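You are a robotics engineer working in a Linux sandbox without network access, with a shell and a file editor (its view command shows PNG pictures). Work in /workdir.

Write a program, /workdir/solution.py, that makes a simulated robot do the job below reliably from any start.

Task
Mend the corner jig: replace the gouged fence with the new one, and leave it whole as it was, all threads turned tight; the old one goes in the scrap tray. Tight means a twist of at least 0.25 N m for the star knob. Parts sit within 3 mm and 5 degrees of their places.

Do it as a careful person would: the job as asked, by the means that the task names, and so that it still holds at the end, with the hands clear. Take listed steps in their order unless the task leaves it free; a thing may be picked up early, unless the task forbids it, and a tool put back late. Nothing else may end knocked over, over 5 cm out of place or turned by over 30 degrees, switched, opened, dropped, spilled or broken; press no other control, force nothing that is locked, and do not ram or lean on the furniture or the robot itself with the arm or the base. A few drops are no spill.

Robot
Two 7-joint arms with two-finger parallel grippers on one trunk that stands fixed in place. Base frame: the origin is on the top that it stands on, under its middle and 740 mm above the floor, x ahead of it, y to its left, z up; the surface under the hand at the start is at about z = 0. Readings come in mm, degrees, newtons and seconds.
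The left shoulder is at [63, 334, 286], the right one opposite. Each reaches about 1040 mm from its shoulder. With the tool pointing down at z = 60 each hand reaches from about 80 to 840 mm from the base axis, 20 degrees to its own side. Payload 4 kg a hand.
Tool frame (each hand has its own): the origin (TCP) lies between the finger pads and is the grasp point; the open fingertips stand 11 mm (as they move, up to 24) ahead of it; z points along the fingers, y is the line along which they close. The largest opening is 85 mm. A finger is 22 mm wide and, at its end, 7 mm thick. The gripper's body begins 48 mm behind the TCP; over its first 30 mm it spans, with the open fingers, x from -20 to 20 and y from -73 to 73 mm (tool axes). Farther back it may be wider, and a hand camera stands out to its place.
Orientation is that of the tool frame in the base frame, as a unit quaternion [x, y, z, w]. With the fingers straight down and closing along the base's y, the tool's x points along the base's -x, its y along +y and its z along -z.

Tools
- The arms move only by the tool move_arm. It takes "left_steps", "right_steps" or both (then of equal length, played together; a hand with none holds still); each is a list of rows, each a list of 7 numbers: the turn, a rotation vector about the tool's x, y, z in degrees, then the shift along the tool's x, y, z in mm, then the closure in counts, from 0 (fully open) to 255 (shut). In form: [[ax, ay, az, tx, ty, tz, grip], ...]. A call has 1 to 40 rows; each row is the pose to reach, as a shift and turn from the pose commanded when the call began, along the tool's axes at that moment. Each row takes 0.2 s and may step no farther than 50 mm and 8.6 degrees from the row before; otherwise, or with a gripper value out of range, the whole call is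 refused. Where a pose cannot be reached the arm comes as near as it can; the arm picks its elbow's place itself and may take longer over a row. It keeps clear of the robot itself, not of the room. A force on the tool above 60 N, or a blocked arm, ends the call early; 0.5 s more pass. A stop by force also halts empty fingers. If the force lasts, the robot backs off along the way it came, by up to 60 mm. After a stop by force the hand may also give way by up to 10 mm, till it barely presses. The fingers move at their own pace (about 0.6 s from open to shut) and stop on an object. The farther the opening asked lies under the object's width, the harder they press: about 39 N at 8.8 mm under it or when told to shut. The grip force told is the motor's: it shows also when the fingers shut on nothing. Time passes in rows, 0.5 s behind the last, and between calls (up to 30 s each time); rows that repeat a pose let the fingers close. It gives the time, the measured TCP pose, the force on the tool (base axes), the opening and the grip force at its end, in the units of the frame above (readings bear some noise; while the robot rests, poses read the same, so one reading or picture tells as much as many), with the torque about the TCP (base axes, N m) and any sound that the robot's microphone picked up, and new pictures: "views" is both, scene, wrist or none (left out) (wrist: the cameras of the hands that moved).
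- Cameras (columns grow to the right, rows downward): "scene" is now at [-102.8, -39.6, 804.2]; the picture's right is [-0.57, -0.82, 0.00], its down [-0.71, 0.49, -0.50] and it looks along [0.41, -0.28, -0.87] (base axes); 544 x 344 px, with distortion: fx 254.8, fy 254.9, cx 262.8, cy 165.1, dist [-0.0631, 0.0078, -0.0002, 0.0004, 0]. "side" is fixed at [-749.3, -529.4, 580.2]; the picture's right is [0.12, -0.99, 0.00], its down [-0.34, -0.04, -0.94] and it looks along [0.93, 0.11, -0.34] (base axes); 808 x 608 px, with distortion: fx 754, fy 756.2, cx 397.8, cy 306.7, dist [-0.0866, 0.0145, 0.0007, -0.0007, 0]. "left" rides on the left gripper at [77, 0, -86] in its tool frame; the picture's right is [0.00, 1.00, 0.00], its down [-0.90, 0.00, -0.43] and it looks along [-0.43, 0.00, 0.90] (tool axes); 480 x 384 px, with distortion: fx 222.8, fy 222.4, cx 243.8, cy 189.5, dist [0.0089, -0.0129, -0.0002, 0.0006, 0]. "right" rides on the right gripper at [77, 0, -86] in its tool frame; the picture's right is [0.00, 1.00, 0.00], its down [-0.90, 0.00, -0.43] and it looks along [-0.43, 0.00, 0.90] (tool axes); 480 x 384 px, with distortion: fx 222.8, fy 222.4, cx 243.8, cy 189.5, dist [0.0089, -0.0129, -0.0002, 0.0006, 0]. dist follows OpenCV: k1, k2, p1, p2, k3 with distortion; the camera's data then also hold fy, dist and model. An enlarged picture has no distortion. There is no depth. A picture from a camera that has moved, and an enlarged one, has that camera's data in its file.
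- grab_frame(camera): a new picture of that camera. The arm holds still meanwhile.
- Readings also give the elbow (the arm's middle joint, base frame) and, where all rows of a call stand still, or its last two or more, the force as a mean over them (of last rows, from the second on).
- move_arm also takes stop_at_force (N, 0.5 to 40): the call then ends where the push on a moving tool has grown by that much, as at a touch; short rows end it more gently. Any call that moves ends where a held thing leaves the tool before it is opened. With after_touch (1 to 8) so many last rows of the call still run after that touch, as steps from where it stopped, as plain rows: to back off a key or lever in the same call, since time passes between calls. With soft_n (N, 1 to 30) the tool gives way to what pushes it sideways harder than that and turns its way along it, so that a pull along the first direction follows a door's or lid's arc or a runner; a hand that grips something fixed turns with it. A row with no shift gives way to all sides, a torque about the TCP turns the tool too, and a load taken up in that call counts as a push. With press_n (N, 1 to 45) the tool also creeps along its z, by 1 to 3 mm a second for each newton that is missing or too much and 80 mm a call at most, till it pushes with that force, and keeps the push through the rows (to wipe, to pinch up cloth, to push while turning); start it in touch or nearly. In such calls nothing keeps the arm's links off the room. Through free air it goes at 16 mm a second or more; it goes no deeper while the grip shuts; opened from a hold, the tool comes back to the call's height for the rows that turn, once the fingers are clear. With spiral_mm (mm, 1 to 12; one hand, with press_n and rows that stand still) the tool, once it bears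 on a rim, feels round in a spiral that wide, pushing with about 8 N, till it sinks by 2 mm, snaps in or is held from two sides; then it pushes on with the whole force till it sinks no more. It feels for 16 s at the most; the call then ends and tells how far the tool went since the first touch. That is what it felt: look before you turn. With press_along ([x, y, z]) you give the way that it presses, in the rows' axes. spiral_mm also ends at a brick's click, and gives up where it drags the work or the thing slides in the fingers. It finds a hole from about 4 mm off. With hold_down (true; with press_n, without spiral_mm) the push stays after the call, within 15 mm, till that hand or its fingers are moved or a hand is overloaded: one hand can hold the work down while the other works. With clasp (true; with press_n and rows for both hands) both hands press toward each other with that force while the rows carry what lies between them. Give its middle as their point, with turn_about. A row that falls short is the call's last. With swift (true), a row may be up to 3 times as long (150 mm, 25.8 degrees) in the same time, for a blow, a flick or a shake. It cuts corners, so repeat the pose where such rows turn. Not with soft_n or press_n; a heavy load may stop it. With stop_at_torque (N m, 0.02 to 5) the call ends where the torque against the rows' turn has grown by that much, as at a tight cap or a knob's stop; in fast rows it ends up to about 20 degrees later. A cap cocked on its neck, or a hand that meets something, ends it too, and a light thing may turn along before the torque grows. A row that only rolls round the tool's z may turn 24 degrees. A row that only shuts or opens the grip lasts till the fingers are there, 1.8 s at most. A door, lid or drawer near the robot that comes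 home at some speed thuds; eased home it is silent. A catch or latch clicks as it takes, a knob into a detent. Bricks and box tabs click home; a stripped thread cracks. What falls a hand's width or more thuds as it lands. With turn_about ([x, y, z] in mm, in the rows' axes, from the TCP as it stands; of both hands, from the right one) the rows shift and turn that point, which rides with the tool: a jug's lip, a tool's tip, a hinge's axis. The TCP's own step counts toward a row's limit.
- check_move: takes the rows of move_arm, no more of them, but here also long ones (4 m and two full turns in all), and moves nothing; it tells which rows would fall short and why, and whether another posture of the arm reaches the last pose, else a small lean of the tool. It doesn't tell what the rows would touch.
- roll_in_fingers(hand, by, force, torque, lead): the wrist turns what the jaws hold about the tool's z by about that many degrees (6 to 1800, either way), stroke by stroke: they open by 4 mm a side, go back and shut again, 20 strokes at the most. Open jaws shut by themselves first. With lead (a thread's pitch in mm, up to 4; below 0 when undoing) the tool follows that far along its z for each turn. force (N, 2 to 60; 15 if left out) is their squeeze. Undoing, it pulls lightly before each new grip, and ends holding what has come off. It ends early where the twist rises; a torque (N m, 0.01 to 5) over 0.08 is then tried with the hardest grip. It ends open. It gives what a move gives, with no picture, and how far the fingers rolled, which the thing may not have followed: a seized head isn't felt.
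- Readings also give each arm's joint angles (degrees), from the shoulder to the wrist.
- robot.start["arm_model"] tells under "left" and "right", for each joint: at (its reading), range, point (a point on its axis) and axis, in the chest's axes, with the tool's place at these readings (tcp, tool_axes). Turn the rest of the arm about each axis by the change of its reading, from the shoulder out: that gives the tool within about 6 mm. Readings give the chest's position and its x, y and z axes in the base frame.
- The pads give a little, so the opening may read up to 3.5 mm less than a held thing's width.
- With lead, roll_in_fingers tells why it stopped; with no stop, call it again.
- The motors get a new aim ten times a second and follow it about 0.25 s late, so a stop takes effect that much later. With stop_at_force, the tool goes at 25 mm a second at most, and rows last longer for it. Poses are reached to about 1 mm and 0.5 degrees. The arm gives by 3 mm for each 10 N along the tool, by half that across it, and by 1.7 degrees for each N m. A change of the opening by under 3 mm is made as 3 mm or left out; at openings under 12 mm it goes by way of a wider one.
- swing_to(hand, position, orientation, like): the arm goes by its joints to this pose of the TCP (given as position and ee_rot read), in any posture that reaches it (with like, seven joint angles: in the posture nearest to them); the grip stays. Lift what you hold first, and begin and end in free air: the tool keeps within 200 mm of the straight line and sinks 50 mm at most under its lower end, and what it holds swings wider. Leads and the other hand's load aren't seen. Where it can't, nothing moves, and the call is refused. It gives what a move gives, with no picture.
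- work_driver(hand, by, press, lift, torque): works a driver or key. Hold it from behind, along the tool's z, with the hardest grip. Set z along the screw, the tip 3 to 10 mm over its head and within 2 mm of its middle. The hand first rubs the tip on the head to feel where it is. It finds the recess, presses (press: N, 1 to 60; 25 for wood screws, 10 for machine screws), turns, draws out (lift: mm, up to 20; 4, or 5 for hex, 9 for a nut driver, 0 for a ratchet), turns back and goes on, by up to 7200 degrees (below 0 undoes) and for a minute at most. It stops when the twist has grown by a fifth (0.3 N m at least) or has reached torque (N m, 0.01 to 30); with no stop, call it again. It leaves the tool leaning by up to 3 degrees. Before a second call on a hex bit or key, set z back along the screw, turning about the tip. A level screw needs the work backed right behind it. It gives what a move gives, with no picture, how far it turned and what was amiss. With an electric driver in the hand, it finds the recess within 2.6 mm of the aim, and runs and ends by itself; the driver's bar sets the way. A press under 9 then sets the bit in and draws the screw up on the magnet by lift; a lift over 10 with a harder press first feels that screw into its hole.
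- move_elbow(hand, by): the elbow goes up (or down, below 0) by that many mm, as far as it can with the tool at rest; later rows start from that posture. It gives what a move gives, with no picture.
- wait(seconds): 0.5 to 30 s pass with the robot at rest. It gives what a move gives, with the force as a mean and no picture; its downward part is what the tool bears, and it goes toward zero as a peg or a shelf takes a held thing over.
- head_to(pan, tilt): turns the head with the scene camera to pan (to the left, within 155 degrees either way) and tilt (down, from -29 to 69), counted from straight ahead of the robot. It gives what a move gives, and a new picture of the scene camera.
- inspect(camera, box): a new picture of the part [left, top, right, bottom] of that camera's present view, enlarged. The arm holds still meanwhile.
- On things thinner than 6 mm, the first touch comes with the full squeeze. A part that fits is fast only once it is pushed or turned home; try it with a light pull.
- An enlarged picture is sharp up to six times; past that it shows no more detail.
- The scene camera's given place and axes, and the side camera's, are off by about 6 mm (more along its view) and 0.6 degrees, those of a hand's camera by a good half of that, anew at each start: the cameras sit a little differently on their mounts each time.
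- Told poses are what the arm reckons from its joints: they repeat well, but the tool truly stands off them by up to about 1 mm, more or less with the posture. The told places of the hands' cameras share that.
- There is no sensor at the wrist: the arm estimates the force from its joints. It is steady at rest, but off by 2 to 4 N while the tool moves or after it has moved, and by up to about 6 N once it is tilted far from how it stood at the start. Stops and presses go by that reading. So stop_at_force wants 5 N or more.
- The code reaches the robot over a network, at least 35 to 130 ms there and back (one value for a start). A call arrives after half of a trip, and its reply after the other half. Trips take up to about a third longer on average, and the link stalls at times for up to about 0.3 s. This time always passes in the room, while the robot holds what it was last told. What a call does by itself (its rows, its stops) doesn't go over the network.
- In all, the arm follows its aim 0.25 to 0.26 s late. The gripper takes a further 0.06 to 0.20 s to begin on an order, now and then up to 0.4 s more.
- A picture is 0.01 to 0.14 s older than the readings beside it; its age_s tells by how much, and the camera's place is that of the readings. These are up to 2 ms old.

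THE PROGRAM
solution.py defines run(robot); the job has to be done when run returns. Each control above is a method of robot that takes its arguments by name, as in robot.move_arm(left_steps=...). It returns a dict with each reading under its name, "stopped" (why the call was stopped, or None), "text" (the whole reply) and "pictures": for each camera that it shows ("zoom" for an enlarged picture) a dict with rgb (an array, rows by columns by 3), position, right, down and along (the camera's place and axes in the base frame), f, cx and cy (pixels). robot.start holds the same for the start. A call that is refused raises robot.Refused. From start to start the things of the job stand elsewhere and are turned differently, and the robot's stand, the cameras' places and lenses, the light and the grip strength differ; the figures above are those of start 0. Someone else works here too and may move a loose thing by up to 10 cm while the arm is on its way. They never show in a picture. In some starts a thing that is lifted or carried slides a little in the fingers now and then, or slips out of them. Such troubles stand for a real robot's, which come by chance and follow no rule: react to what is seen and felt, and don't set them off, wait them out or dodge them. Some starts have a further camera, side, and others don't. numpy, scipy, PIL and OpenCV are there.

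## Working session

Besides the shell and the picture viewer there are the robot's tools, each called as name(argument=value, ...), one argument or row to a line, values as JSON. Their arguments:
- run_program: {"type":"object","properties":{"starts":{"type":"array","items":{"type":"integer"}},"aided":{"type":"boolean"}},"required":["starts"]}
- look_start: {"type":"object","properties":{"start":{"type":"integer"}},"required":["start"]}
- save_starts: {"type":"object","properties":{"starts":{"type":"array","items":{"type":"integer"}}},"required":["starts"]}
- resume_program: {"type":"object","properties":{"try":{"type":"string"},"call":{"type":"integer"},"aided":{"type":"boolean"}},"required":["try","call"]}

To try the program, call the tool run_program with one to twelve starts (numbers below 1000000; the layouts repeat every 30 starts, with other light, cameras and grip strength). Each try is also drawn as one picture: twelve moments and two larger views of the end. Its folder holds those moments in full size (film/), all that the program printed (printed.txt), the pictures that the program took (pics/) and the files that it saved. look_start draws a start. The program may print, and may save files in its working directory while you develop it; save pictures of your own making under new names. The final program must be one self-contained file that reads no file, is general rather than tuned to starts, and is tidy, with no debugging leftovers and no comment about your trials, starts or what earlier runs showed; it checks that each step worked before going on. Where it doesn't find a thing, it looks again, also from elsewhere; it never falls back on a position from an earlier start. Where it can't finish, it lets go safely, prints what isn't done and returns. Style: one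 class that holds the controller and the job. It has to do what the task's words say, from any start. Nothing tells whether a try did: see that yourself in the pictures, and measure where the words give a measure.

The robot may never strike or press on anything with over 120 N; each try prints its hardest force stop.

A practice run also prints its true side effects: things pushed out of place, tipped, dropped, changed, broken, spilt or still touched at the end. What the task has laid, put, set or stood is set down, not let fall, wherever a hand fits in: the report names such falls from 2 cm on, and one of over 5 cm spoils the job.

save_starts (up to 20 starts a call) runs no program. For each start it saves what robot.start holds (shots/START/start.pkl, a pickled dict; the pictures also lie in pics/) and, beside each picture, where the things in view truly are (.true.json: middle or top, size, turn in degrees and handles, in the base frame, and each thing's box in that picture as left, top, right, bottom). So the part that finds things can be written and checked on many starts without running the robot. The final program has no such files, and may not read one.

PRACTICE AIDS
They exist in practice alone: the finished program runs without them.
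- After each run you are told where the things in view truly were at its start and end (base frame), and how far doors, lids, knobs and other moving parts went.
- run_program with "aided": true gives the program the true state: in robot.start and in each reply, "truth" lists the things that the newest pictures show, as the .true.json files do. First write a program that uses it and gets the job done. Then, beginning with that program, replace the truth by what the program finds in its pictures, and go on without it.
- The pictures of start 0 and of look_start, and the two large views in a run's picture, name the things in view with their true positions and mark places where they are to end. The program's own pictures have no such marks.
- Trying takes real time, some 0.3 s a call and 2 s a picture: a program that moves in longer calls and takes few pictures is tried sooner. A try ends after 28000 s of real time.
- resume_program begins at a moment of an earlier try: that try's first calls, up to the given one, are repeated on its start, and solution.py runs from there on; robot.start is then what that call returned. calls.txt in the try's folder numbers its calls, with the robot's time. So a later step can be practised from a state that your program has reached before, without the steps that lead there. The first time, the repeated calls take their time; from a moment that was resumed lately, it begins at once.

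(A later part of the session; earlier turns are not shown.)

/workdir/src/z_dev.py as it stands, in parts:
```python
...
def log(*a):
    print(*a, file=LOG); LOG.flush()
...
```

```bash
cd /workdir && awk '/===== tighten the near knob/{f=1} f' runs/012_start5/log.txt | cut -c1-330
```

```text
===== tighten the near knob
#140 t606 move 1x [0. 0. 0. 0. 0. 0. 0.]  -> [ 407.3 -355.1   93.8] h135.2 l0.3 F [-0.1, -0.2, -1.4] w 85.1 J [  4  11 123 -31] 
#141 t608 move 4x [ -0.3  -0.1   0.   62.4  52.8 -19.7   0. ]  -> [ 414.3 -437.1  114.1] h135.2 l0.4 F [0.4, 0.4, 0.9] w 85.1 J [ -8  12 118 -19] 
#142 grab_frame
   confirm near knob centre [ 470.   -491.84   30.24] [75.09  0.23] share 0.88 
#143 t610 move 4x [-0.4 -0.3  0.1 78.1 -0.1 31.  91. ]  -> [ 469.8 -491.7   81.9] h135.2 l0.7 F [0.4, 0.1, 0.8] w 55.1 J [-14  11 105 -14] 
#144 t611 move 1x [ 0.  0.  0.  0.  0.  0. 91.]  -> [ 469.8 -491.5   82.3] h135.2 l0.4 F [-1.0, 0.6, 1.2] w 55.1 J [-14  11 105 -14] 
#145 t613 move 2x [-0.1  0.2  0.1  0.7  0.2 29.1 91. ] {'stop_at_force': 10} -> [ 469.8 -491.3   53.1] h134.7 l0.4 F [0.0, -1.5, 1.0] w 55.1 J [-14  11 107 -14] 
#146 t614 move 2x [ 0.4  0.  -0.4  0.6  0.3 -0.1 91. ]  -> [ 469.6 -492.7   53.5] h135.1 l0.3 F [-0.6, -0.9, 1.0] w 55.1 J [-15  10 107 -13] 
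#147 t615 move 2x [-0.   0.  -0.  -0.1 -0.4  0.1 91. ]  -> [ 470.8 -492.9   53.6] h135.1 l0.3 F [-0.5, 0.4, -0.1] w 55.1 J [-15  10 107 -13] 
#148 t616 move 2x [-0.  -0.  -0.  -0.4 -0.1  0.1 91. ]  -> [ 470.2 -491.7   53. ] h135.2 l0.3 F [-0.5, -0.4, -0.6] w 55.1 J [-15  10 107 -13] 
#149 t618 move 1x [  0.   0.   0.   0.   0.   0. 255.]  -> [ 470.7 -491.9   53.6] h135.2 l0.3 F [-1.2, -0.3, 0.3] w 34.3 J [-15  10 107 -13] 
      TRUTH star knob [(425.0, -537.0, 31.0, 136.0, 0), (471.0, -493.0, 31.0, -165.0, 0)]
#150 t619 move 2x [ -0.   -0.    0.   -0.1  -0.1 -25.  255. ] {'stop_at_force': 20} -> [ 470.2 -491.6   77.9] h135.2 l0.3 F [0.6, -1.7, -2.5] w 34.3 J [-14  11 106 -14] 
      TRUTH star knob [(425.0, -537.0, 31.0, 136.0, 0), (471.0, -493.0, 55.0, -165.0, 0)]
#151 t624 move 20x [  -0.3   -0.1 -130.  -189.3   34.7  -23.6  255. ]  -> [ 311.9 -383.1  102.4] h-94.5 l0.1 F [0.1, -0.9, 0.5] w 34.3 J [-33 -26 136  80] 
      TRUTH star knob [(425.0, -537.0, 31.0, 136.0, 0), (312.0, -383.0, 79.0, -35.0, 0)]
#152 t625 move 1x [ -0.1   0.1   0.3   0.   -0.5   0.4 255. ]  -> [ 311.4 -382.8  102.1] h-95.1 l0.2 F [-0.9, -0.1, 1.0] w 34.3 J [-33 -26 137  79] 
#153 t626 move 1x [  0.2   0.2  -0.4  -0.2   0.   10.1 255. ]  -> [ 310.2 -383.    91.7] h-94.5 l0.2 F [0.2, 0.2, 0.1] w 34.3 J [-32 -24 138  78] 
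      TRUTH star knob [(425.0, -537.0, 31.0, 136.0, 0), (311.0, -383.0, 69.0, -35.0, 0)]
#154 grab_frame
#155 t627 move 2x [  0.    0.2   0.3   0.1   1.2  -0.3 255. ]  -> [ 312.3 -383.3   91.7] h-94.9 l0.3 F [0.5, 0.0, -0.1] w 34.3 J [-32 -24 137  78] 
      TRUTH star knob [(425.0, -537.0, 31.0, 136.0, 0), (313.0, -383.0, 69.0, -35.0, 0)]
#156 t628 move 2x [ -0.   -0.1  -0.1   0.1  -0.5  -0.1 255. ]  -> [ 311.4 -382.9   91.8] h-94.9 l0.3 F [1.4, -0.6, 0.9] w 34.3 J [-32 -24 137  78] 
      TRUTH star knob [(425.0, -537.0, 31.0, 136.0, 0), (312.0, -382.0, 69.0, -35.0, 0)]
#157 t630 move 8x [  0.   0.   0.   0.   0.   0. 255.] {'press_n': 6} -> [ 311.7 -383.2   88.6] h-94.9 l0.3 F [-0.4, -0.4, 7.4] w 34.3 J [-32 -24 137  77] 
      TRUTH clamp bar [(390.0, -402.0, 40.0, -45.0, 0)]
      TRUTH star knob [(425.0, -536.0, 31.0, 135.0, 0), (312.0, -383.0, 65.0, -35.0, 0)]
#158 t636 move 10x [  -0.   -0. -160.    0.    0.    0.  255.] {'press_n': 6} -> [ 312.  -382.3   87.8] h65.3 l0.1 F [0.3, 3.1, 8.6] w 34.3 J [ 16  34 139 -74] 
      TRUTH star knob [(425.0, -536.0, 31.0, 135.0, 0), (312.0, -383.0, 65.0, 125.0, 0)]
#159 t637 move 3x [  0.   0.   0.   0.   0.  -4. 255.]  -> [ 312.  -382.3   87.8] h65.3 l0.1 F [2.3, 2.6, -4.5] w 34.3 J [ 16  34 139 -74] 
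#160 t638 move 1x [  0.   0.   0.   0.   0.   3. 255.]  -> [ 312.  -382.3   87.8] h65.3 l0.1 F [0.7, 2.9, 5.5] w 34.3 J [ 16  34 139 -74] 
#161 t640 move 1x [ 0.  0.  0.  0.  0.  0. 91.]  -> [ 312.  -382.3   87.7] h65.3 l0.2 F [0.0, -0.4, 1.8] w 54.5 J [ 16  34 139 -74] 
#162 t642 move 10x [  -0.   -0. -180.    0.    0.    0.   91.]  -> [ 311.9 -382.9   86.5] h-114.7 l0.2 F [0.2, -0.5, 0.8] w 54.5 J [-61 -70 137  14] 
#163 t710 roll   {'by': 1500, 'lead': 1.0, 'force': 30, 'torque': 0.5} -> [ 312.1 -382.6   83.6] h-65.1 l0.5 F [1.3, -0.4, -0.5] w 51.5 J [  40   73  140 -170]  fingers rolled=1030.0 strokes=6
      TRUTH star knob [(425.0, -536.0, 31.0, 135.0, 0), (312.0, -383.0, 61.0, 175.0, 0)]
#164 t780 roll   {'by': 1500, 'lead': 1.0, 'force': 30, 'torque': 0.5} -> [ 311.6 -382.4   80.7] h16.3 l0.2 F [0.2, -0.8, -0.3] w 51.5 J [  31   57  140 -101] the twist at the wrist rose to the torque asked for fingers rolled=691.0 strokes=6
      TRUTH star knob [(425.0, -536.0, 31.0, 135.0, 0), (312.0, -383.0, 59.0, -165.0, 0)]
      TRUTH jig plate [(396.0, -423.0, 26.0, -45.0, 0)]
#165 t781 move 2x [  0.   -0.   -0.    0.2   0.  -40.  101. ]  -> [ 311.2 -382.4  121.1] h16.3 l0.2 F [1.3, -1.1, -1.2] w 51.5 J [  42   68  137 -113] 
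===== tighten the far knob
#166 t783 move 1x [0. 0. 0. 0. 0. 0. 0.]  -> [ 311.2 -382.4  121. ] h16.3 l0.3 F [1.4, -1.2, -1.3] w 85.1 J [  42   68  137 -113] 
#167 t787 move 18x [   0.2   -0.2 -119.   -27.2 -111.8    4.5    0. ]  -> [ 368.7 -481.8  116.4] h135.1 l0.2 F [0.5, -0.2, 0.6] w 85.1 J [ -5  28 122  -1] 
#168 grab_frame
   confirm far knob centre [ 423.92 -535.65   33.14] [15.44  0.36] share 0.90 
#169 t789 move 4x [ 0.4 -0.1 -0.4 77.2 -0.8 30.2 91. ]  -> [ 424.2 -536.    85.3] h135.6 l0.5 F [0.8, -0.5, -0.6] w 55.1 J [-13  24 110   5] 
#170 t790 move 1x [ 0.  0.  0.  0.  0.  0. 91.]  -> [ 424.2 -536.    86.1] h135.6 l0.5 F [0.0, -0.3, 0.3] w 55.1 J [-13  24 110   5] 
#171 t792 move 2x [-0.1 -0.   0.1 -0.3  0.3 30.  91. ] {'stop_at_force': 10} -> [ 423.8 -535.5   56.3] h135.5 l0.4 F [-0.3, -0.6, 2.1] w 55.1 J [-15  22 112   7] 
#172 t794 move 1x [  0.   0.   0.   0.   0.   0. 255.]  -> [ 423.8 -535.6   56.3] h135.6 l0.5 F [-0.4, -1.5, 2.0] w 34.3 J [-15  22 112   7] 
      TRUTH star knob [(424.0, -536.0, 31.0, 136.0, 0), (312.0, -383.0, 59.0, -165.0, 0)]
#173 t795 move 2x [ -0.    0.   -0.   -0.1  -0.2 -25.  255. ] {'stop_at_force': 20} -> [ 423.7 -535.8   81.1] h135.6 l0.5 F [0.4, 0.7, -2.0] w 34.3 J [-14  24 110   5] 
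      TRUTH star knob [(424.0, -537.0, 56.0, 136.0, 0), (312.0, -383.0, 59.0, -165.0, 0)]
#174 t800 move 20x [  -0.4   -0.4 -129.7  -53.7 -117.9  -19.9  255. ]  -> [ 467.7 -414.4  102. ] h-94.9 l0.3 F [-0.7, -1.4, -1.4] w 34.3 J [-19 -10 109  89] 
      TRUTH star knob [(468.0, -414.0, 76.0, -95.0, 1), (312.0, -383.0, 59.0, -165.0, 0)]
#175 t801 move 1x [  0.1   0.2  -0.2   0.3   0.1  -0.  255. ]  -> [ 468.6 -413.7  102.3] h-94.7 l0.3 F [0.4, -1.1, 0.4] w 34.3 J [-19 -10 108  89] 
      TRUTH star knob [(469.0, -414.0, 77.0, -95.0, 0), (312.0, -383.0, 59.0, -165.0, 0)]
#176 t802 move 1x [ -0.3   0.    0.   -0.5  -0.7  10.3 255. ]  -> [ 467.9 -414.3   91.4] h-94.8 l0.3 F [0.7, -1.2, 1.9] w 34.3 J [-19 -10 110  89] 
      TRUTH new fence [(392.0, -417.0, 26.0, -45.0, 0)]
      TRUTH star knob [(468.0, -414.0, 65.0, -95.0, 0), (312.0, -383.0, 59.0, -165.0, 0)]
#177 grab_frame
#178 t804 move 8x [  0.   0.   0.   0.   0.   0. 255.] {'press_n': 6} -> [ 467.9 -414.3   91.4] h-94.8 l0.3 F [-0.4, -0.8, 5.7] w 34.3 J [-19 -10 110  89] 
#179 t810 move 10x [  -0.   -0. -160.    0.    0.    0.  255.] {'press_n': 6} -> [ 468.1 -413.    90.7] h65.3 l0.1 F [0.0, 0.8, 5.7] w 34.3 J [ 18  44 111 -69] 
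      TRUTH star knob [(468.0, -414.0, 65.0, 65.0, 0), (312.0, -383.0, 59.0, -165.0, 0)]
#180 t811 move 3x [  0.   0.   0.   0.   0.  -4. 255.]  -> [ 468.1 -413.    90.8] h65.2 l0.1 F [2.6, 0.6, -3.0] w 34.3 J [ 18  44 111 -69] 
#181 t812 move 1x [  0.   0.   0.   0.   0.   3. 255.]  -> [ 468.1 -413.1   90.8] h65.2 l0.1 F [1.7, 1.4, 1.7] w 34.3 J [ 18  44 111 -69] 
#182 t813 move 1x [ 0.  0.  0.  0.  0.  0. 91.]  -> [ 467.5 -414.2   88.6] h65.2 l0.1 F [1.0, -1.1, 2.1] w 54.5 J [ 18  43 111 -69] 
#183 t816 move 10x [  -0.   -0. -180.    0.    0.    0.   91.]  -> [ 467.5 -414.7   89. ] h-114.9 l0.3 F [1.4, -0.8, -0.6] w 54.5 J [-48 -56 109  32] 
#184 t885 roll   {'by': 1500, 'lead': 1.0, 'force': 30, 'torque': 0.5} -> [ 468.5 -414.1   86.3] h-44.8 l0.2 F [0.4, -1.0, 0.6] w 51.5 J [  26   59  111 -167]  fingers rolled=1010.0 strokes=6
      TRUTH star knob [(468.0, -414.0, 61.0, 135.0, 0), (312.0, -383.0, 59.0, -165.0, 0)]
      TRUTH jig plate [(396.0, -424.0, 26.0, -45.0, 0)]
#185 t955 roll   {'by': 1500, 'lead': 1.0, 'force': 30, 'torque': 0.5} -> [ 468.2 -413.5   84. ] h17.0 l0.5 F [0.3, -0.6, -0.3] w 51.5 J [  19   45  112 -115] the twist at the wrist rose to the torque asked for fingers rolled=682.0 strokes=6
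      TRUTH star knob [(468.0, -414.0, 59.0, 136.0, 0), (312.0, -383.0, 59.0, -165.0, 0)]
      TRUTH jig plate [(396.0, -423.0, 26.0, -45.0, 0)]
#186 t956 move 3x [ -0.   -0.   -0.   -0.3   0.  -40.  101. ]  -> [ 468.1 -413.4  124.4] h17.0 l0.5 F [1.7, -1.8, 0.0] w 51.5 J [  22   49  109 -119] 
!!!!! The jig is mended.
#187 t957 move 3x [ -0.   -0.   -0.   -0.5   0.  -60.  101. ]  -> [ 467.8 -413.5  184.6] h17.0 l0.5 F [0.8, -1.8, -0.1] w 51.5 J [  25   54  105 -124] 
mount [-0.78  2.93  2.45] [0.29 0.4  0.06]
```

```bash
cd /workdir && cat > lg.sh <<'E'
#!/bin/bash
# lg.sh run from to
awk -v a=$2 -v b=$3 '/^#/{n=substr($1,2)+0} n>=a && n<=b' runs/$1/log.txt | cut -c1-${4:-250}
E
chmod +x lg.sh; ./lg.sh 013_start7 44 62; echo; ./lg.sh 013_start3 28 42
```

```text
#44 t261 move 4x [-0.2 -0.  -0.2 76.3  1.  30.2 91. ]  -> [ 348.8 -418.9  111.3] h-164.7 l0.2 F [0.0, -0.1, -0.7] w 55.3 J [ -8  12 129  40] 
#45 t262 move 1x [ 0.  0.  0.  0.  0.  0. 91.]  -> [ 348.7 -419.   111.4] h-164.8 l0.2 F [-0.1, 0.0, -0.7] w 55.3 J [ -8  12 129  40] 
#46 t264 move 2x [ 0.1 -0.1  0.   0.1 -0.5 29.4 91. ] {'stop_at_force': 10} -> [ 348.  -418.8   82.3] h-164.8 l0.2 F [0.6, 0.7, 1.1] w 55.3 J [ -8  12 132  44] 
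#47 t265 move 4x [ 0.1 -0.1  0.   0.8 -0.   0.3 91. ]  -> [ 349.3 -418.8   81.9] h-165.2 l0.5 F [0.2, 0.0, 0.7] w 55.3 J [ -8  12 131  43] 
#48 t266 move 4x [-0.1  0.2 -0.2 -0.2 -0.2 -0.  91. ]  -> [ 348.9 -418.6   81.8] h-165.1 l0.1 F [0.2, -0.8, 0.8] w 55.3 J [ -8  12 131  43] 
#49 t344 roll   {'by': -1500, 'lead': -1.0, 'force': 30} -> [ 348.8 -418.2   85. ] h34.8 l0.8 F [-0.5, -0.4, -0.6] w 51.1 J [-62 -64 130 173]  fingers rolled=-920.0 strokes=6
      TRUTH clamp bar [(427.0, -438.0, 40.0, -45.0, 0)]
      TRUTH star knob [(460.0, -572.0, 31.0, 135.0, 0), (349.0, -418.0, 62.0, 155.0, 0)]
      TRUTH gouged fence [(428.0, -452.0, 26.0, -45.0, 0)]
#50 t415 roll   {'by': -1500, 'lead': -1.0, 'force': 30} -> [ 348.8 -418.5   88.3] h34.6 l0.8 F [-1.0, 0.6, -0.2] w 51.1 J [-64 -68 129 173]  fingers rolled=-720.0 strokes=5
      TRUTH star knob [(460.0, -573.0, 31.0, 135.0, 0), (349.0, -418.0, 64.0, 155.0, 0)]
#51 t451 roll   {'by': -1500, 'lead': -1.0, 'force': 30} -> [ 348.8 -419.1   94.3] h34.7 l0.2 F [0.3, 0.6, -0.8] w 34.8 J [-66 -74 128 169] it has come off its thread and is still held fingers rolled=-360.0 strokes=3
      TRUTH star knob [(460.0, -573.0, 31.0, 135.0, 0), (349.0, -419.0, 70.0, 155.0, 1)]
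#52 t452 move 1x [  0.   0.  -0.   0.   0. -12. 255.]  -> [ 348.8 -418.8  106.7] h34.7 l0.2 F [0.6, 0.4, -1.2] w 34.8 J [-68 -78 128 170] 
      TRUTH star knob [(460.0, -573.0, 31.0, 135.0, 0), (349.0, -418.0, 83.0, 155.0, 1)]
#53 t453 move 5x [  0.    0.   81.8   0.    0.    0.  255. ]  -> [ 348.6 -418.7  107. ] h-47.2 l0.0 F [0.8, 0.3, -1.5] w 34.8 J [-39 -28 129 130] 
      TRUTH star knob [(460.0, -573.0, 31.0, 135.0, 0), (349.0, -419.0, 83.0, 73.0, 1)]
#54 t458 move 20x [   0.    -0.   139.9 -107.9   29.9   15.3  255. ]  -> [ 445.  -476.8   90.9] h173.3 l0.3 F [-0.1, 1.0, -1.2] w 34.4 J [-13  11 111  23] 
      TRUTH star knob [(460.0, -573.0, 31.0, 135.0, 0), (444.0, -476.0, 62.0, -67.0, 1)]
#55 t462 move 14x [  0.4  -0.   98.4  66.7  42.4   9.8 255. ]  -> [ 505.6 -527.2   81.1] h75.0 l0.2 F [0.5, -0.2, -0.7] w 34.4 J [ -1  38  97 -53] 
      TRUTH star knob [(460.0, -573.0, 31.0, 135.0, 0), (506.0, -526.0, 52.0, -165.0, 1)]
#56 t462 move 1x [  0.2   0.1   0.1  -0.7  -0.6  -0.  255. ]  -> [ 506.7 -526.7   80.9] h74.6 l0.3 F [1.0, -0.1, -0.9] w 34.4 J [ -1  38  97 -53] 
      TRUTH star knob [(460.0, -573.0, 31.0, 135.0, 0), (507.0, -526.0, 52.0, -165.0, 1)]
#57 t464 move 2x [ -0.3   0.   -0.3   0.1   0.5  32.9 255. ] {'stop_at_force': 7} -> [ 505.5 -526.2   59.6] h75.0 l0.2 F [0.7, 1.4, 0.7] w 34.4 J [ -2  36  98 -52] stopped in row 2 (right hand): the force on the tool changed by as muc stopped in row 
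      TRUTH star knob [(460.0, -573.0, 31.0, 135.0, 0), (506.0, -525.0, 31.0, -165.0, 1)]
#58 t465 move 2x [ -0.    0.   -0.   -0.1  -0.1 -25.  255. ]  -> [ 505.9 -527.3   84.7] h75.0 l0.2 F [0.9, 1.4, -2.3] w 34.4 J [ -1  38  97 -53] 
      TRUTH star knob [(460.0, -573.0, 31.0, 135.0, 0), (506.0, -526.0, 56.0, -165.0, 1)]
!!!!! the near knob did not come to rest where it should; trying again
#59 t466 move 1x [ -0.1   0.2   0.1  -0.7  -0.2   3.7 255. ]  -> [ 506.7 -526.    81. ] h75.0 l0.5 F [0.3, 0.7, -1.6] w 34.4 J [  0  38  96 -54] 
      TRUTH star knob [(460.0, -573.0, 31.0, 135.0, 0), (506.0, -525.0, 52.0, -165.0, 1)]
#60 t467 move 1x [  0.5  -0.2   0.1   0.8   0.2   0.  255. ]  -> [ 505.6 -526.6   81.3] h74.5 l0.2 F [0.2, 0.5, -1.7] w 34.4 J [ -1  38  97 -54] 
      TRUTH star knob [(460.0, -573.0, 31.0, 135.0, 0), (506.0, -526.0, 53.0, -165.0, 1)]
#61 t469 move 2x [ -0.1   0.2  -0.5  -0.   -0.6  33.3 255. ] {'stop_at_force': 7} -> [ 506.3 -526.6   59.7] h75.0 l0.2 F [-0.3, 1.1, -0.2] w 34.4 J [ -2  36  98 -52] stopped in row 2 (right hand): the force on the tool changed by as muc stopped in ro
      TRUTH star knob [(460.0, -573.0, 31.0, 135.0, 0), (507.0, -526.0, 31.0, -165.0, 1)]
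#62 t470 move 2x [ -0.    0.   -0.   -0.1  -0.1 -25.  255. ]  -> [ 506.2 -526.9   85.4] h75.1 l0.4 F [0.6, 0.7, 0.0] w 34.4 J [ -1  38  97 -53] 
      TRUTH star knob [(460.0, -573.0, 31.0, 135.0, 0), (507.0, -526.0, 57.0, -165.0, 1)]
!!!!! the near knob did not come to rest where it should; trying again

#28 t188 roll   {'by': -1500, 'lead': -1.0, 'force': 30} -> [ 434.8 -377.8   91.2] h35.7 l0.3 F [-0.4, 0.1, -0.8] w 51.6 J [-50 -66 116 170]  fingers rolled=-720.0 strokes=5
      TRUTH star knob [(434.0, -379.0, 64.0, -24.0, 0), (278.0, -347.0, 59.0, -45.0, 0)]
#29 t240 roll   {'by': -1500, 'lead': -1.0, 'force': 30} -> [ 434.7 -378.2   99.4] h36.0 l0.1 F [-0.5, -0.2, -1.7] w 34.8 J [-50 -69 115 170] it has come off its thread and is still held fingers rolled=-540.0 strokes=4
      TRUTH star knob [(434.0, -379.0, 70.0, 156.0, 0), (278.0, -347.0, 59.0, -45.0, 0)]
#30 t241 move 1x [  0.   0.   0.   0.  -0. -12. 255.]  -> [ 434.8 -377.8  111.6] h36.0 l0.1 F [0.0, 0.0, -1.3] w 34.8 J [-52 -72 114 170] 
      TRUTH star knob [(434.0, -378.0, 82.0, 156.0, 0), (278.0, -347.0, 59.0, -45.0, 0)]
#31 t243 move 4x [  0.    0.   73.2   0.    0.    0.  255. ]  -> [ 435.2 -377.6  112. ] h-37.2 l0.2 F [0.5, 0.8, -0.1] w 34.8 J [-30 -32 115 127] 
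      TRUTH star knob [(435.0, -379.0, 83.0, 83.0, 1), (278.0, -347.0, 59.0, -45.0, 0)]
#32 t247 move 20x [  0.3   0.2 139.9 -23.3 -55.4  14.2 255. ]  -> [ 420.2 -436.6   97.6] h-177.0 l0.2 F [0.2, 0.8, 1.0] w 34.8 J [-12   6 117  24] 
      TRUTH star knob [(418.0, -437.0, 69.0, -57.0, 1), (278.0, -347.0, 59.0, -45.0, 0)]
#33 t252 move 20x [  0.1   0.2 140.  -26.5  52.8  13.7 255. ]  -> [ 396.5 -490.8   84.2] h43.3 l0.2 F [1.1, 0.6, -0.1] w 34.8 J [  6  45 120 -74] 
      TRUTH star knob [(396.0, -491.0, 56.0, 163.0, 1), (278.0, -347.0, 59.0, -45.0, 0)]
#34 t253 move 4x [ -0.1   0.1  28.3  11.3  -3.5   3.2 255. ]  -> [ 390.6 -501.    80.4] h14.9 l0.3 F [0.1, 1.4, 0.9] w 34.8 J [  9  52 120 -95] 
      TRUTH star knob [(391.0, -501.0, 52.0, 135.0, 1), (278.0, -347.0, 59.0, -45.0, 0)]
#35 t254 move 1x [  0.   -0.3  -0.1  -0.1  -0.1  -0.  255. ]  -> [ 390.5 -501.1   80.2] h14.8 l0.3 F [0.3, 1.7, 0.5] w 34.8 J [  8  52 120 -94] 
#36 t256 move 2x [  0.2   0.1  -0.2  -0.1  -0.2  32.2 255. ] {'stop_at_force': 7} -> [ 391.5 -501.6   59.1] h14.9 l0.3 F [-1.6, -0.1, 1.7] w 34.8 J [  6  49 121 -91] stopped in row 2 (right hand): the force on the tool changed by as muc stopped in ro
      TRUTH star knob [(392.0, -502.0, 31.0, 135.0, 1), (278.0, -347.0, 59.0, -45.0, 0)]
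#37 t257 move 2x [ -0.    0.   -0.   -0.1  -0.1 -25.  255. ]  -> [ 390.7 -500.5   83.8] h14.9 l0.3 F [0.6, -1.0, -2.3] w 34.8 J [  9  52 120 -95] 
      TRUTH star knob [(391.0, -501.0, 56.0, 135.0, 1), (278.0, -347.0, 59.0, -45.0, 0)]
!!!!! the far knob did not come to rest where it should; trying again
#38 t258 move 1x [ -0.3   0.2  -0.1   0.2  -0.5   2.8 255. ]  -> [ 391.7 -502.1   81.3] h14.9 l0.4 F [-0.5, 0.3, -0.4] w 34.8 J [  8  52 120 -94] 
      TRUTH star knob [(392.0, -502.0, 53.0, 135.0, 1), (278.0, -347.0, 59.0, -45.0, 0)]
#39 t258 move 1x [  0.3   0.2  -0.1   0.7   1.2   0.  255. ]  -> [ 389.9 -500.9   81.4] h15.4 l0.4 F [1.2, 1.2, -1.0] w 34.8 J [  9  52 120 -94] 
      TRUTH star knob [(390.0, -501.0, 53.0, 135.0, 0), (278.0, -347.0, 59.0, -45.0, 0)]
#40 t260 move 2x [ -0.3  -0.3   0.4  -0.9  -0.2  33.4 255. ] {'stop_at_force': 7} -> [ 390.4 -501.2   59. ] h14.8 l0.2 F [-0.7, -0.1, 0.6] w 34.8 J [  6  49 121 -92] stopped in row 2 (right hand): the force on the tool changed by as muc stopped in ro
      TRUTH star knob [(390.0, -502.0, 31.0, 135.0, 0), (278.0, -347.0, 59.0, -45.0, 0)]
#41 t261 move 1x [  0.   0.   0.   0.   0.   0. 109.]  -> [ 390.4 -501.2   58.9] h14.8 l0.3 F [-0.5, 0.1, 0.2] w 48.4 J [  6  49 121 -92] 
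      TRUTH star knob [(391.0, -502.0, 31.0, 135.0, 0), (278.0, -347.0, 59.0, -45.0, 0)]
#42 t262 move 2x [  0.   -0.   -0.    0.1  -0.1 -35.  109. ]  -> [ 390.3 -501.2   94.3] h14.8 l0.3 F [0.2, -1.1, -1.1] w 48.4 J [ 10  54 119 -97] 
===== take off the near knob
```

```bash
cd /workdir && ./lg.sh 013_start4 78 128
```

```text
#78 t505 move 3x [  0.2  -0.2   0.1   0.6   0.2  50.4 255. ] {'stop_at_force': 7} -> [ 248.8 -509.1   26.2] h-79.7 l0.7 F [3.1, 0.2, -2.2] w 23.9 J [-50  -9 141 108] stopped in row 3 (right hand): the force on the tool changed by as muc stopped in ro
      TRUTH clamp bar [(291.0, -480.0, 5.0, 100.0, 0)]
#79 t506 move 1x [  0.   0.   0.   0.   0.   0. 141.]  -> [ 248.8 -509.1   26.2] h-79.7 l0.6 F [2.6, -0.2, -2.0] w 38.4 J [-50  -9 141 108] 
#80 t507 move 3x [ -0.   -0.   -0.   -0.5   0.  -45.8 141. ]  -> [ 249.2 -509.5   72.3] h-79.8 l0.7 F [0.6, -0.5, -1.8] w 38.4 J [-62 -24 139 115] 
===== scrap the gouged fence
#81 t509 move 1x [0. 0. 0. 0. 0. 0. 0.]  -> [ 249.1 -509.5   72.3] h-79.8 l0.7 F [0.6, -0.7, -1.7] w 85.1 J [-62 -24 138 115] 
#82 t514 move 20x [  0.9   0.2 138.  145.4 148.1 -32.6   0. ]  -> [ 369.1 -339.8  103.2] h142.1 l0.3 F [0.7, -0.3, -2.0] w 85.1 J [  8  13 128 -26] 
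#83 t515 move 1x [ -0.    0.3   6.7  -5.1 -10.4  -1.8   0. ]  -> [ 371.7 -329.   105.3] h135.3 l0.2 F [-1.0, -1.6, 0.8] w 85.1 J [ 12  15 128 -35] 
#84 grab_frame
   confirm old fence centre [ 358.27 -382.07   26.  ] [-44.56   0.  ] share 0.90 
#85 t516 move 2x [ 0.2 -0.1 -0.1  0.1 -0.4 30.3 76. ]  -> [ 371.7 -328.8   73.9] h135.5 l0.1 F [0.2, 0.2, -0.2] w 60.5 J [  9  12 130 -32] 
#86 t517 move 1x [ 0.  0.  0.  0.  0.  0. 76.]  -> [ 371.9 -328.8   74.4] h135.5 l0.2 F [0.2, 0.2, -0.5] w 60.5 J [  9  12 130 -32] 
#87 t519 move 2x [-0.2  0.1  0.   0.2  0.1 29.4 76. ] {'stop_at_force': 10} -> [ 372.2 -328.6   45.4] h135.4 l0.1 F [0.1, -0.6, -0.6] w 60.5 J [  7  10 131 -30] 
#88 t521 move 1x [  0.   0.   0.   0.   0.   0. 255.]  -> [ 372.  -328.8   45.3] h135.5 l0.3 F [0.1, -1.3, -0.6] w 40.0 J [  8  10 131 -30] 
#89 t523 move 3x [ -0.   -0.    0.   -0.    0.2 -45.  255. ] {'stop_at_force': 14} -> [ 372.1 -328.6   90.2] h135.4 l0.1 F [1.2, -0.1, -1.7] w 0.0 J [ 11  14 129 -33] stopped in row 3 (right hand): the held thing left the tool; the comma stopped in r
      TRUTH gouged fence [(358.0, -382.0, 34.0, -45.0, 3)]
!!!!! the old fence slipped out of the fingers; trying again
#90 t525 move 3x [ -0.    0.   -0.    0.    0.1 -59.8 255. ]  -> [ 371.5 -328.9  150.8] h135.4 l0.1 F [1.6, -0.4, -2.3] w 0.0 J [ 14  17 125 -38] 
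#91 t526 move 1x [0. 0. 0. 0. 0. 0. 0.]  -> [ 371.7 -329.   150.4] h135.4 l0.2 F [1.7, -0.6, -2.5] w 85.1 J [ 14  17 125 -38] 
#92 t528 move 3x [  0.1  -0.1   0.    0.2  26.2 -59.6   0. ]  -> [ 353.3 -347.6  210.3] h135.4 l0.1 F [1.1, 0.6, -1.8] w 85.1 J [ 13  18 121 -38] 
#93 grab_frame
#94 t531 move 13x [  0.   -0.1 -90.    7.1   7.    0.3   0. ]  -> [ 354.5 -357.4  209.4] h-134.5 l0.3 F [0.7, 0.5, -1.6] w 85.1 J [  5  11 120  53] 
#95 grab_frame
#96 t536 move 20x [  0.1   0.5 138.5  10.1  -0.4  -0.5   0. ]  -> [ 360.8 -349.7  209.4] h87.0 l0.4 F [-0.5, -0.4, -0.3] w 85.1 J [ 15  21 120 -85] 
#97 t537 move 6x [-0.2  0.3 41.5 -2.3 -2.4 -0.6  0. ]  -> [ 363.6 -348.   210.2] h45.5 l0.2 F [0.6, 0.4, 0.0] w 85.1 J [  18   24  120 -127] 
#98 grab_frame
   spot old fence centre [ 352.86 -372.26    9.  ] [-40.   0.] share 0.65 
   spot old fence centre [ 356.46 -377.93   26.  ] [-45.   0.] share 0.80 
   spot old fence centre [ 359.46 -383.93   44.  ] [-45.   0.] share 0.80 
   spot old fence centre [ 362.46 -386.93   61.  ] [-45.   0.] share 0.60 
   confirm old fence centre [ 357.77 -381.41   33.91] [-44.54   3.58] share 0.88 
#99 t541 move 1x [0. 0. 0. 0. 0. 0. 0.]  -> [ 363.5 -348.   210.2] h45.5 l0.2 F [0.7, 0.4, 0.2] w 85.1 J [  18   24  120 -127] 
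#100 t545 move 13x [  1.8  -3.7 -89.9 -18.6   8.1  93.9   0. ]  -> [ 370.4 -329.   116.1] h135.4 l3.2 F [1.1, -2.0, 0.3] w 85.1 J [  3   8 128 -32] 
#101 grab_frame
   confirm old fence centre [ 357.89 -381.89   33.89] [-44.55   3.58] share 0.91 
#102 t546 move 2x [ 0.5  0.2 -0.1  1.7  1.8 29.8 76. ]  -> [ 370.6 -329.7   86.3] h135.2 l3.8 F [1.6, -0.2, 0.4] w 60.5 J [  1   6 131 -28] 
#103 t547 move 1x [ 0.  0.  0.  0.  0.  0. 76.]  -> [ 370.7 -329.7   86.3] h135.2 l3.8 F [1.6, -0.3, 0.0] w 60.5 J [  1   6 131 -28] 
#104 t549 move 2x [-0.1  0.3 -0.2  1.   1.8 30.  76. ] {'stop_at_force': 10} -> [ 371.  -330.2   56.4] h135.8 l3.7 F [0.4, -1.4, -2.2] w 60.5 J [ -1   4 133 -26] 
#105 t551 move 1x [  0.   0.   0.   0.   0.   0. 255.]  -> [ 371.  -330.1   56.3] h135.8 l3.8 F [0.6, -1.3, -2.1] w 40.0 J [ -1   3 133 -26] 
#106 t552 move 2x [  0.   -0.   -0.   -0.7  -2.4 -37.3 255. ] {'stop_at_force': 14} -> [ 370.3 -327.7   65.8] h135.5 l3.8 F [-0.7, 3.7, -12.8] w 40.0 J [  0   4 132 -27] stopped in row 2 (right hand): the force on the tool changed by as muc stopped i
      TRUTH star knob [(391.0, -499.0, 31.0, 136.0, 1), (435.0, -453.0, 32.0, -165.0, 1)]
      TRUTH gouged fence [(357.0, -380.0, 43.0, -45.0, 5)]
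      TRUTH jig plate [(361.0, -386.0, 28.0, -45.0, 1)]
!!!!! the old fence caught on something; trying again
#107 t556 move 14x [ -3.5   0.8   0.1 292.2 -11.7  -9.6 255. ]  -> [ 586.3 -522.6   91.8] h135.5 l0.5 F [1.1, 0.5, -0.6] w 0.0 J [-15  10  79 -17] stopped in row 13 (right hand): the held thing left the tool; the comm stopped in row 13 (right hand)=t
      TRUTH star knob [(552.0, -625.0, 31.0, 133.0, 0), (597.0, -581.0, 31.0, -164.0, 0)]
      TRUTH gouged fence [(520.0, -506.0, 32.0, -44.0, 4)]
      TRUTH jig plate [(523.0, -514.0, 26.0, -45.0, 0)]
      TRUTH scrap tray [(698.0, -684.0, 18.0, -45.0, 0)]
!!!!! the old fence slipped out of the fingers; trying again
#108 t557 move 3x [  0.   -0.   -0.   -0.1  -0.5 -58.2 255. ]  -> [ 586.  -522.6  149.6] h135.6 l0.4 F [1.4, -0.6, -1.6] w 0.0 J [-14  11  75 -18] 
#109 t558 move 1x [0. 0. 0. 0. 0. 0. 0.]  -> [ 586.2 -522.5  150.1] h135.4 l0.5 F [1.4, -0.4, -1.8] w 85.1 J [-14  11  75 -18] 
#110 t560 move 3x [ -0.4   0.2   0.   -0.4  26.  -60.1   0. ]  -> [ 567.7 -540.9  209.9] h135.5 l0.1 F [-0.7, -1.4, -1.0] w 85.1 J [-16  12  73 -16] 
#111 grab_frame
#112 t563 move 13x [  0.   -0.1 -90.    7.    7.4  -0.1   0. ]  -> [ 567.6 -552.   210.1] h-134.4 l0.2 F [-1.3, -1.2, -0.7] w 85.1 J [-29 -10  71  65] 
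#113 grab_frame
#114 t568 move 20x [  0.2  -0.  138.5  11.2  -0.5   0.    0. ]  -> [ 575.1 -542.7  210.6] h86.9 l0.3 F [-0.1, -0.3, -0.1] w 85.1 J [-10  23  71 -60] 
#115 t570 move 6x [ 0.   0.3 41.3 -1.7 -2.1  0.6  0. ]  -> [ 577.1 -541.   209.5] h45.6 l0.1 F [0.0, 0.2, -1.1] w 85.1 J [ -5  33  71 -97] 
#116 grab_frame
   spot old fence centre [ 508.86 -492.26    9.  ] [-40.   0.] share 0.64 
   spot old fence centre [ 515.46 -500.93   26.  ] [-45.   0.] share 0.78 
   spot old fence centre [ 521.46 -509.93   44.  ] [-45.   0.] share 0.79 
   spot old fence centre [ 527.46 -518.93   61.  ] [-45.   0.] share 0.60 
   confirm old fence centre [ 519.42 -506.28   32.83] [-44.47   3.44] share 0.88 
#117 t574 move 1x [0. 0. 0. 0. 0. 0. 0.]  -> [ 576.9 -541.4  209.6] h45.8 l0.1 F [-0.1, 0.0, -1.0] w 85.1 J [ -5  33  71 -97] 
#118 t577 move 15x [ 35.5  31.4 -84.1 -31.8 109.4  93.    0. ]  -> [ 520.5 -442.7  116. ] h135.6 l42.8 F [-0.7, 0.6, -1.6] w 85.1 J [ 46  59 134 -77] 
#119 grab_frame
   confirm old fence centre [ 520.06 -506.11   32.85] [-44.57   3.44] share 0.91 
#120 t579 move 2x [  0.1   0.3   0.4 -19.8   0.4  22.   76. ]  -> [ 521.8 -442.6   87.1] h135.4 l43.3 F [2.7, 0.7, -0.8] w 60.5 J [ 44  57 135 -78] 
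#121 t579 move 1x [ 0.  0.  0.  0.  0.  0. 76.]  -> [ 521.8 -442.5   87.3] h135.4 l43.3 F [2.3, 0.7, -1.3] w 60.5 J [ 44  57 135 -78] 
#122 t581 move 2x [ -0.2  -0.2  -0.2 -21.4   1.8  22.2  76. ] {'stop_at_force': 10} -> [ 521.1 -441.6   55.9] h135.5 l43.3 F [1.5, 1.2, -3.0] w 60.5 J [ 43  55 135 -79] 
#123 t583 move 4x [ 0.  -0.2  0.1  0.9  0.3  0.1 76. ]  -> [ 522.  -442.5   56.9] h135.0 l42.8 F [0.7, 2.5, -2.5] w 60.5 J [ 42  54 135 -79] 
#124 t584 move 1x [  0.   0.   0.   0.   0.   0. 255.]  -> [ 521.5 -442.8   57. ] h135.4 l42.7 F [0.0, 2.7, -1.9] w 40.0 J [ 42  54 135 -79] 
      TRUTH gouged fence [(520.0, -507.0, 32.0, -44.0, 4)]
#125 t586 move 2x [ -0.    0.   -0.   13.9  -1.  -15.1 255. ] {'stop_at_force': 14} -> [ 522.2 -442.7   62. ] h135.4 l42.9 F [-0.8, 3.5, -2.3] w 40.0 J [ 42  54 135 -78] stopped in row 2 (right hand): the force on the tool changed by as muc stopped i
      TRUTH star knob [(551.0, -625.0, 31.0, 133.0, 0), (597.0, -581.0, 31.0, -164.0, 0)]
      TRUTH gouged fence [(521.0, -507.0, 39.0, -45.0, 3)]
      TRUTH jig plate [(524.0, -513.0, 26.0, -45.0, 0)]
!!!!! the old fence caught on something; trying again
#126 t588 move 4x [ -2.4   1.8  -1.9  71.6  12.3  50.1 255. ]  -> [ 574.3 -512.4   73.3] h135.0 l44.6 F [-1.6, 1.3, -1.4] w 0.0 J [ 31  53 124 -75] stopped in row 4 (right hand): the held thing left the tool; the comma stopped in row 4 (right hand)=t
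      TRUTH star knob [(551.0, -628.0, 31.0, 133.0, 0), (597.0, -584.0, 31.0, -164.0, 0)]
      TRUTH gouged fence [(520.0, -509.0, 26.0, -45.0, 0)]
      TRUTH jig plate [(523.0, -516.0, 26.0, -45.0, 0)]
      TRUTH scrap tray [(697.0, -686.0, 18.0, -45.0, 0)]
!!!!! the old fence slipped out of the fingers; trying again
#127 t589 move 4x [ -0.    0.   -0.   53.8   0.5 -54.6 255. ]  -> [ 574.2 -511.9  151. ] h135.0 l44.6 F [-1.3, 1.5, -0.7] w 0.0 J [ 32  54 122 -70] 
#128 t591 move 1x [0. 0. 0. 0. 0. 0. 0.]  -> [ 573.9 -512.7  150.1] h135.0 l44.6 F [-1.5, 1.8, -0.5] w 85.1 J [ 32  54 122 -70] 
```

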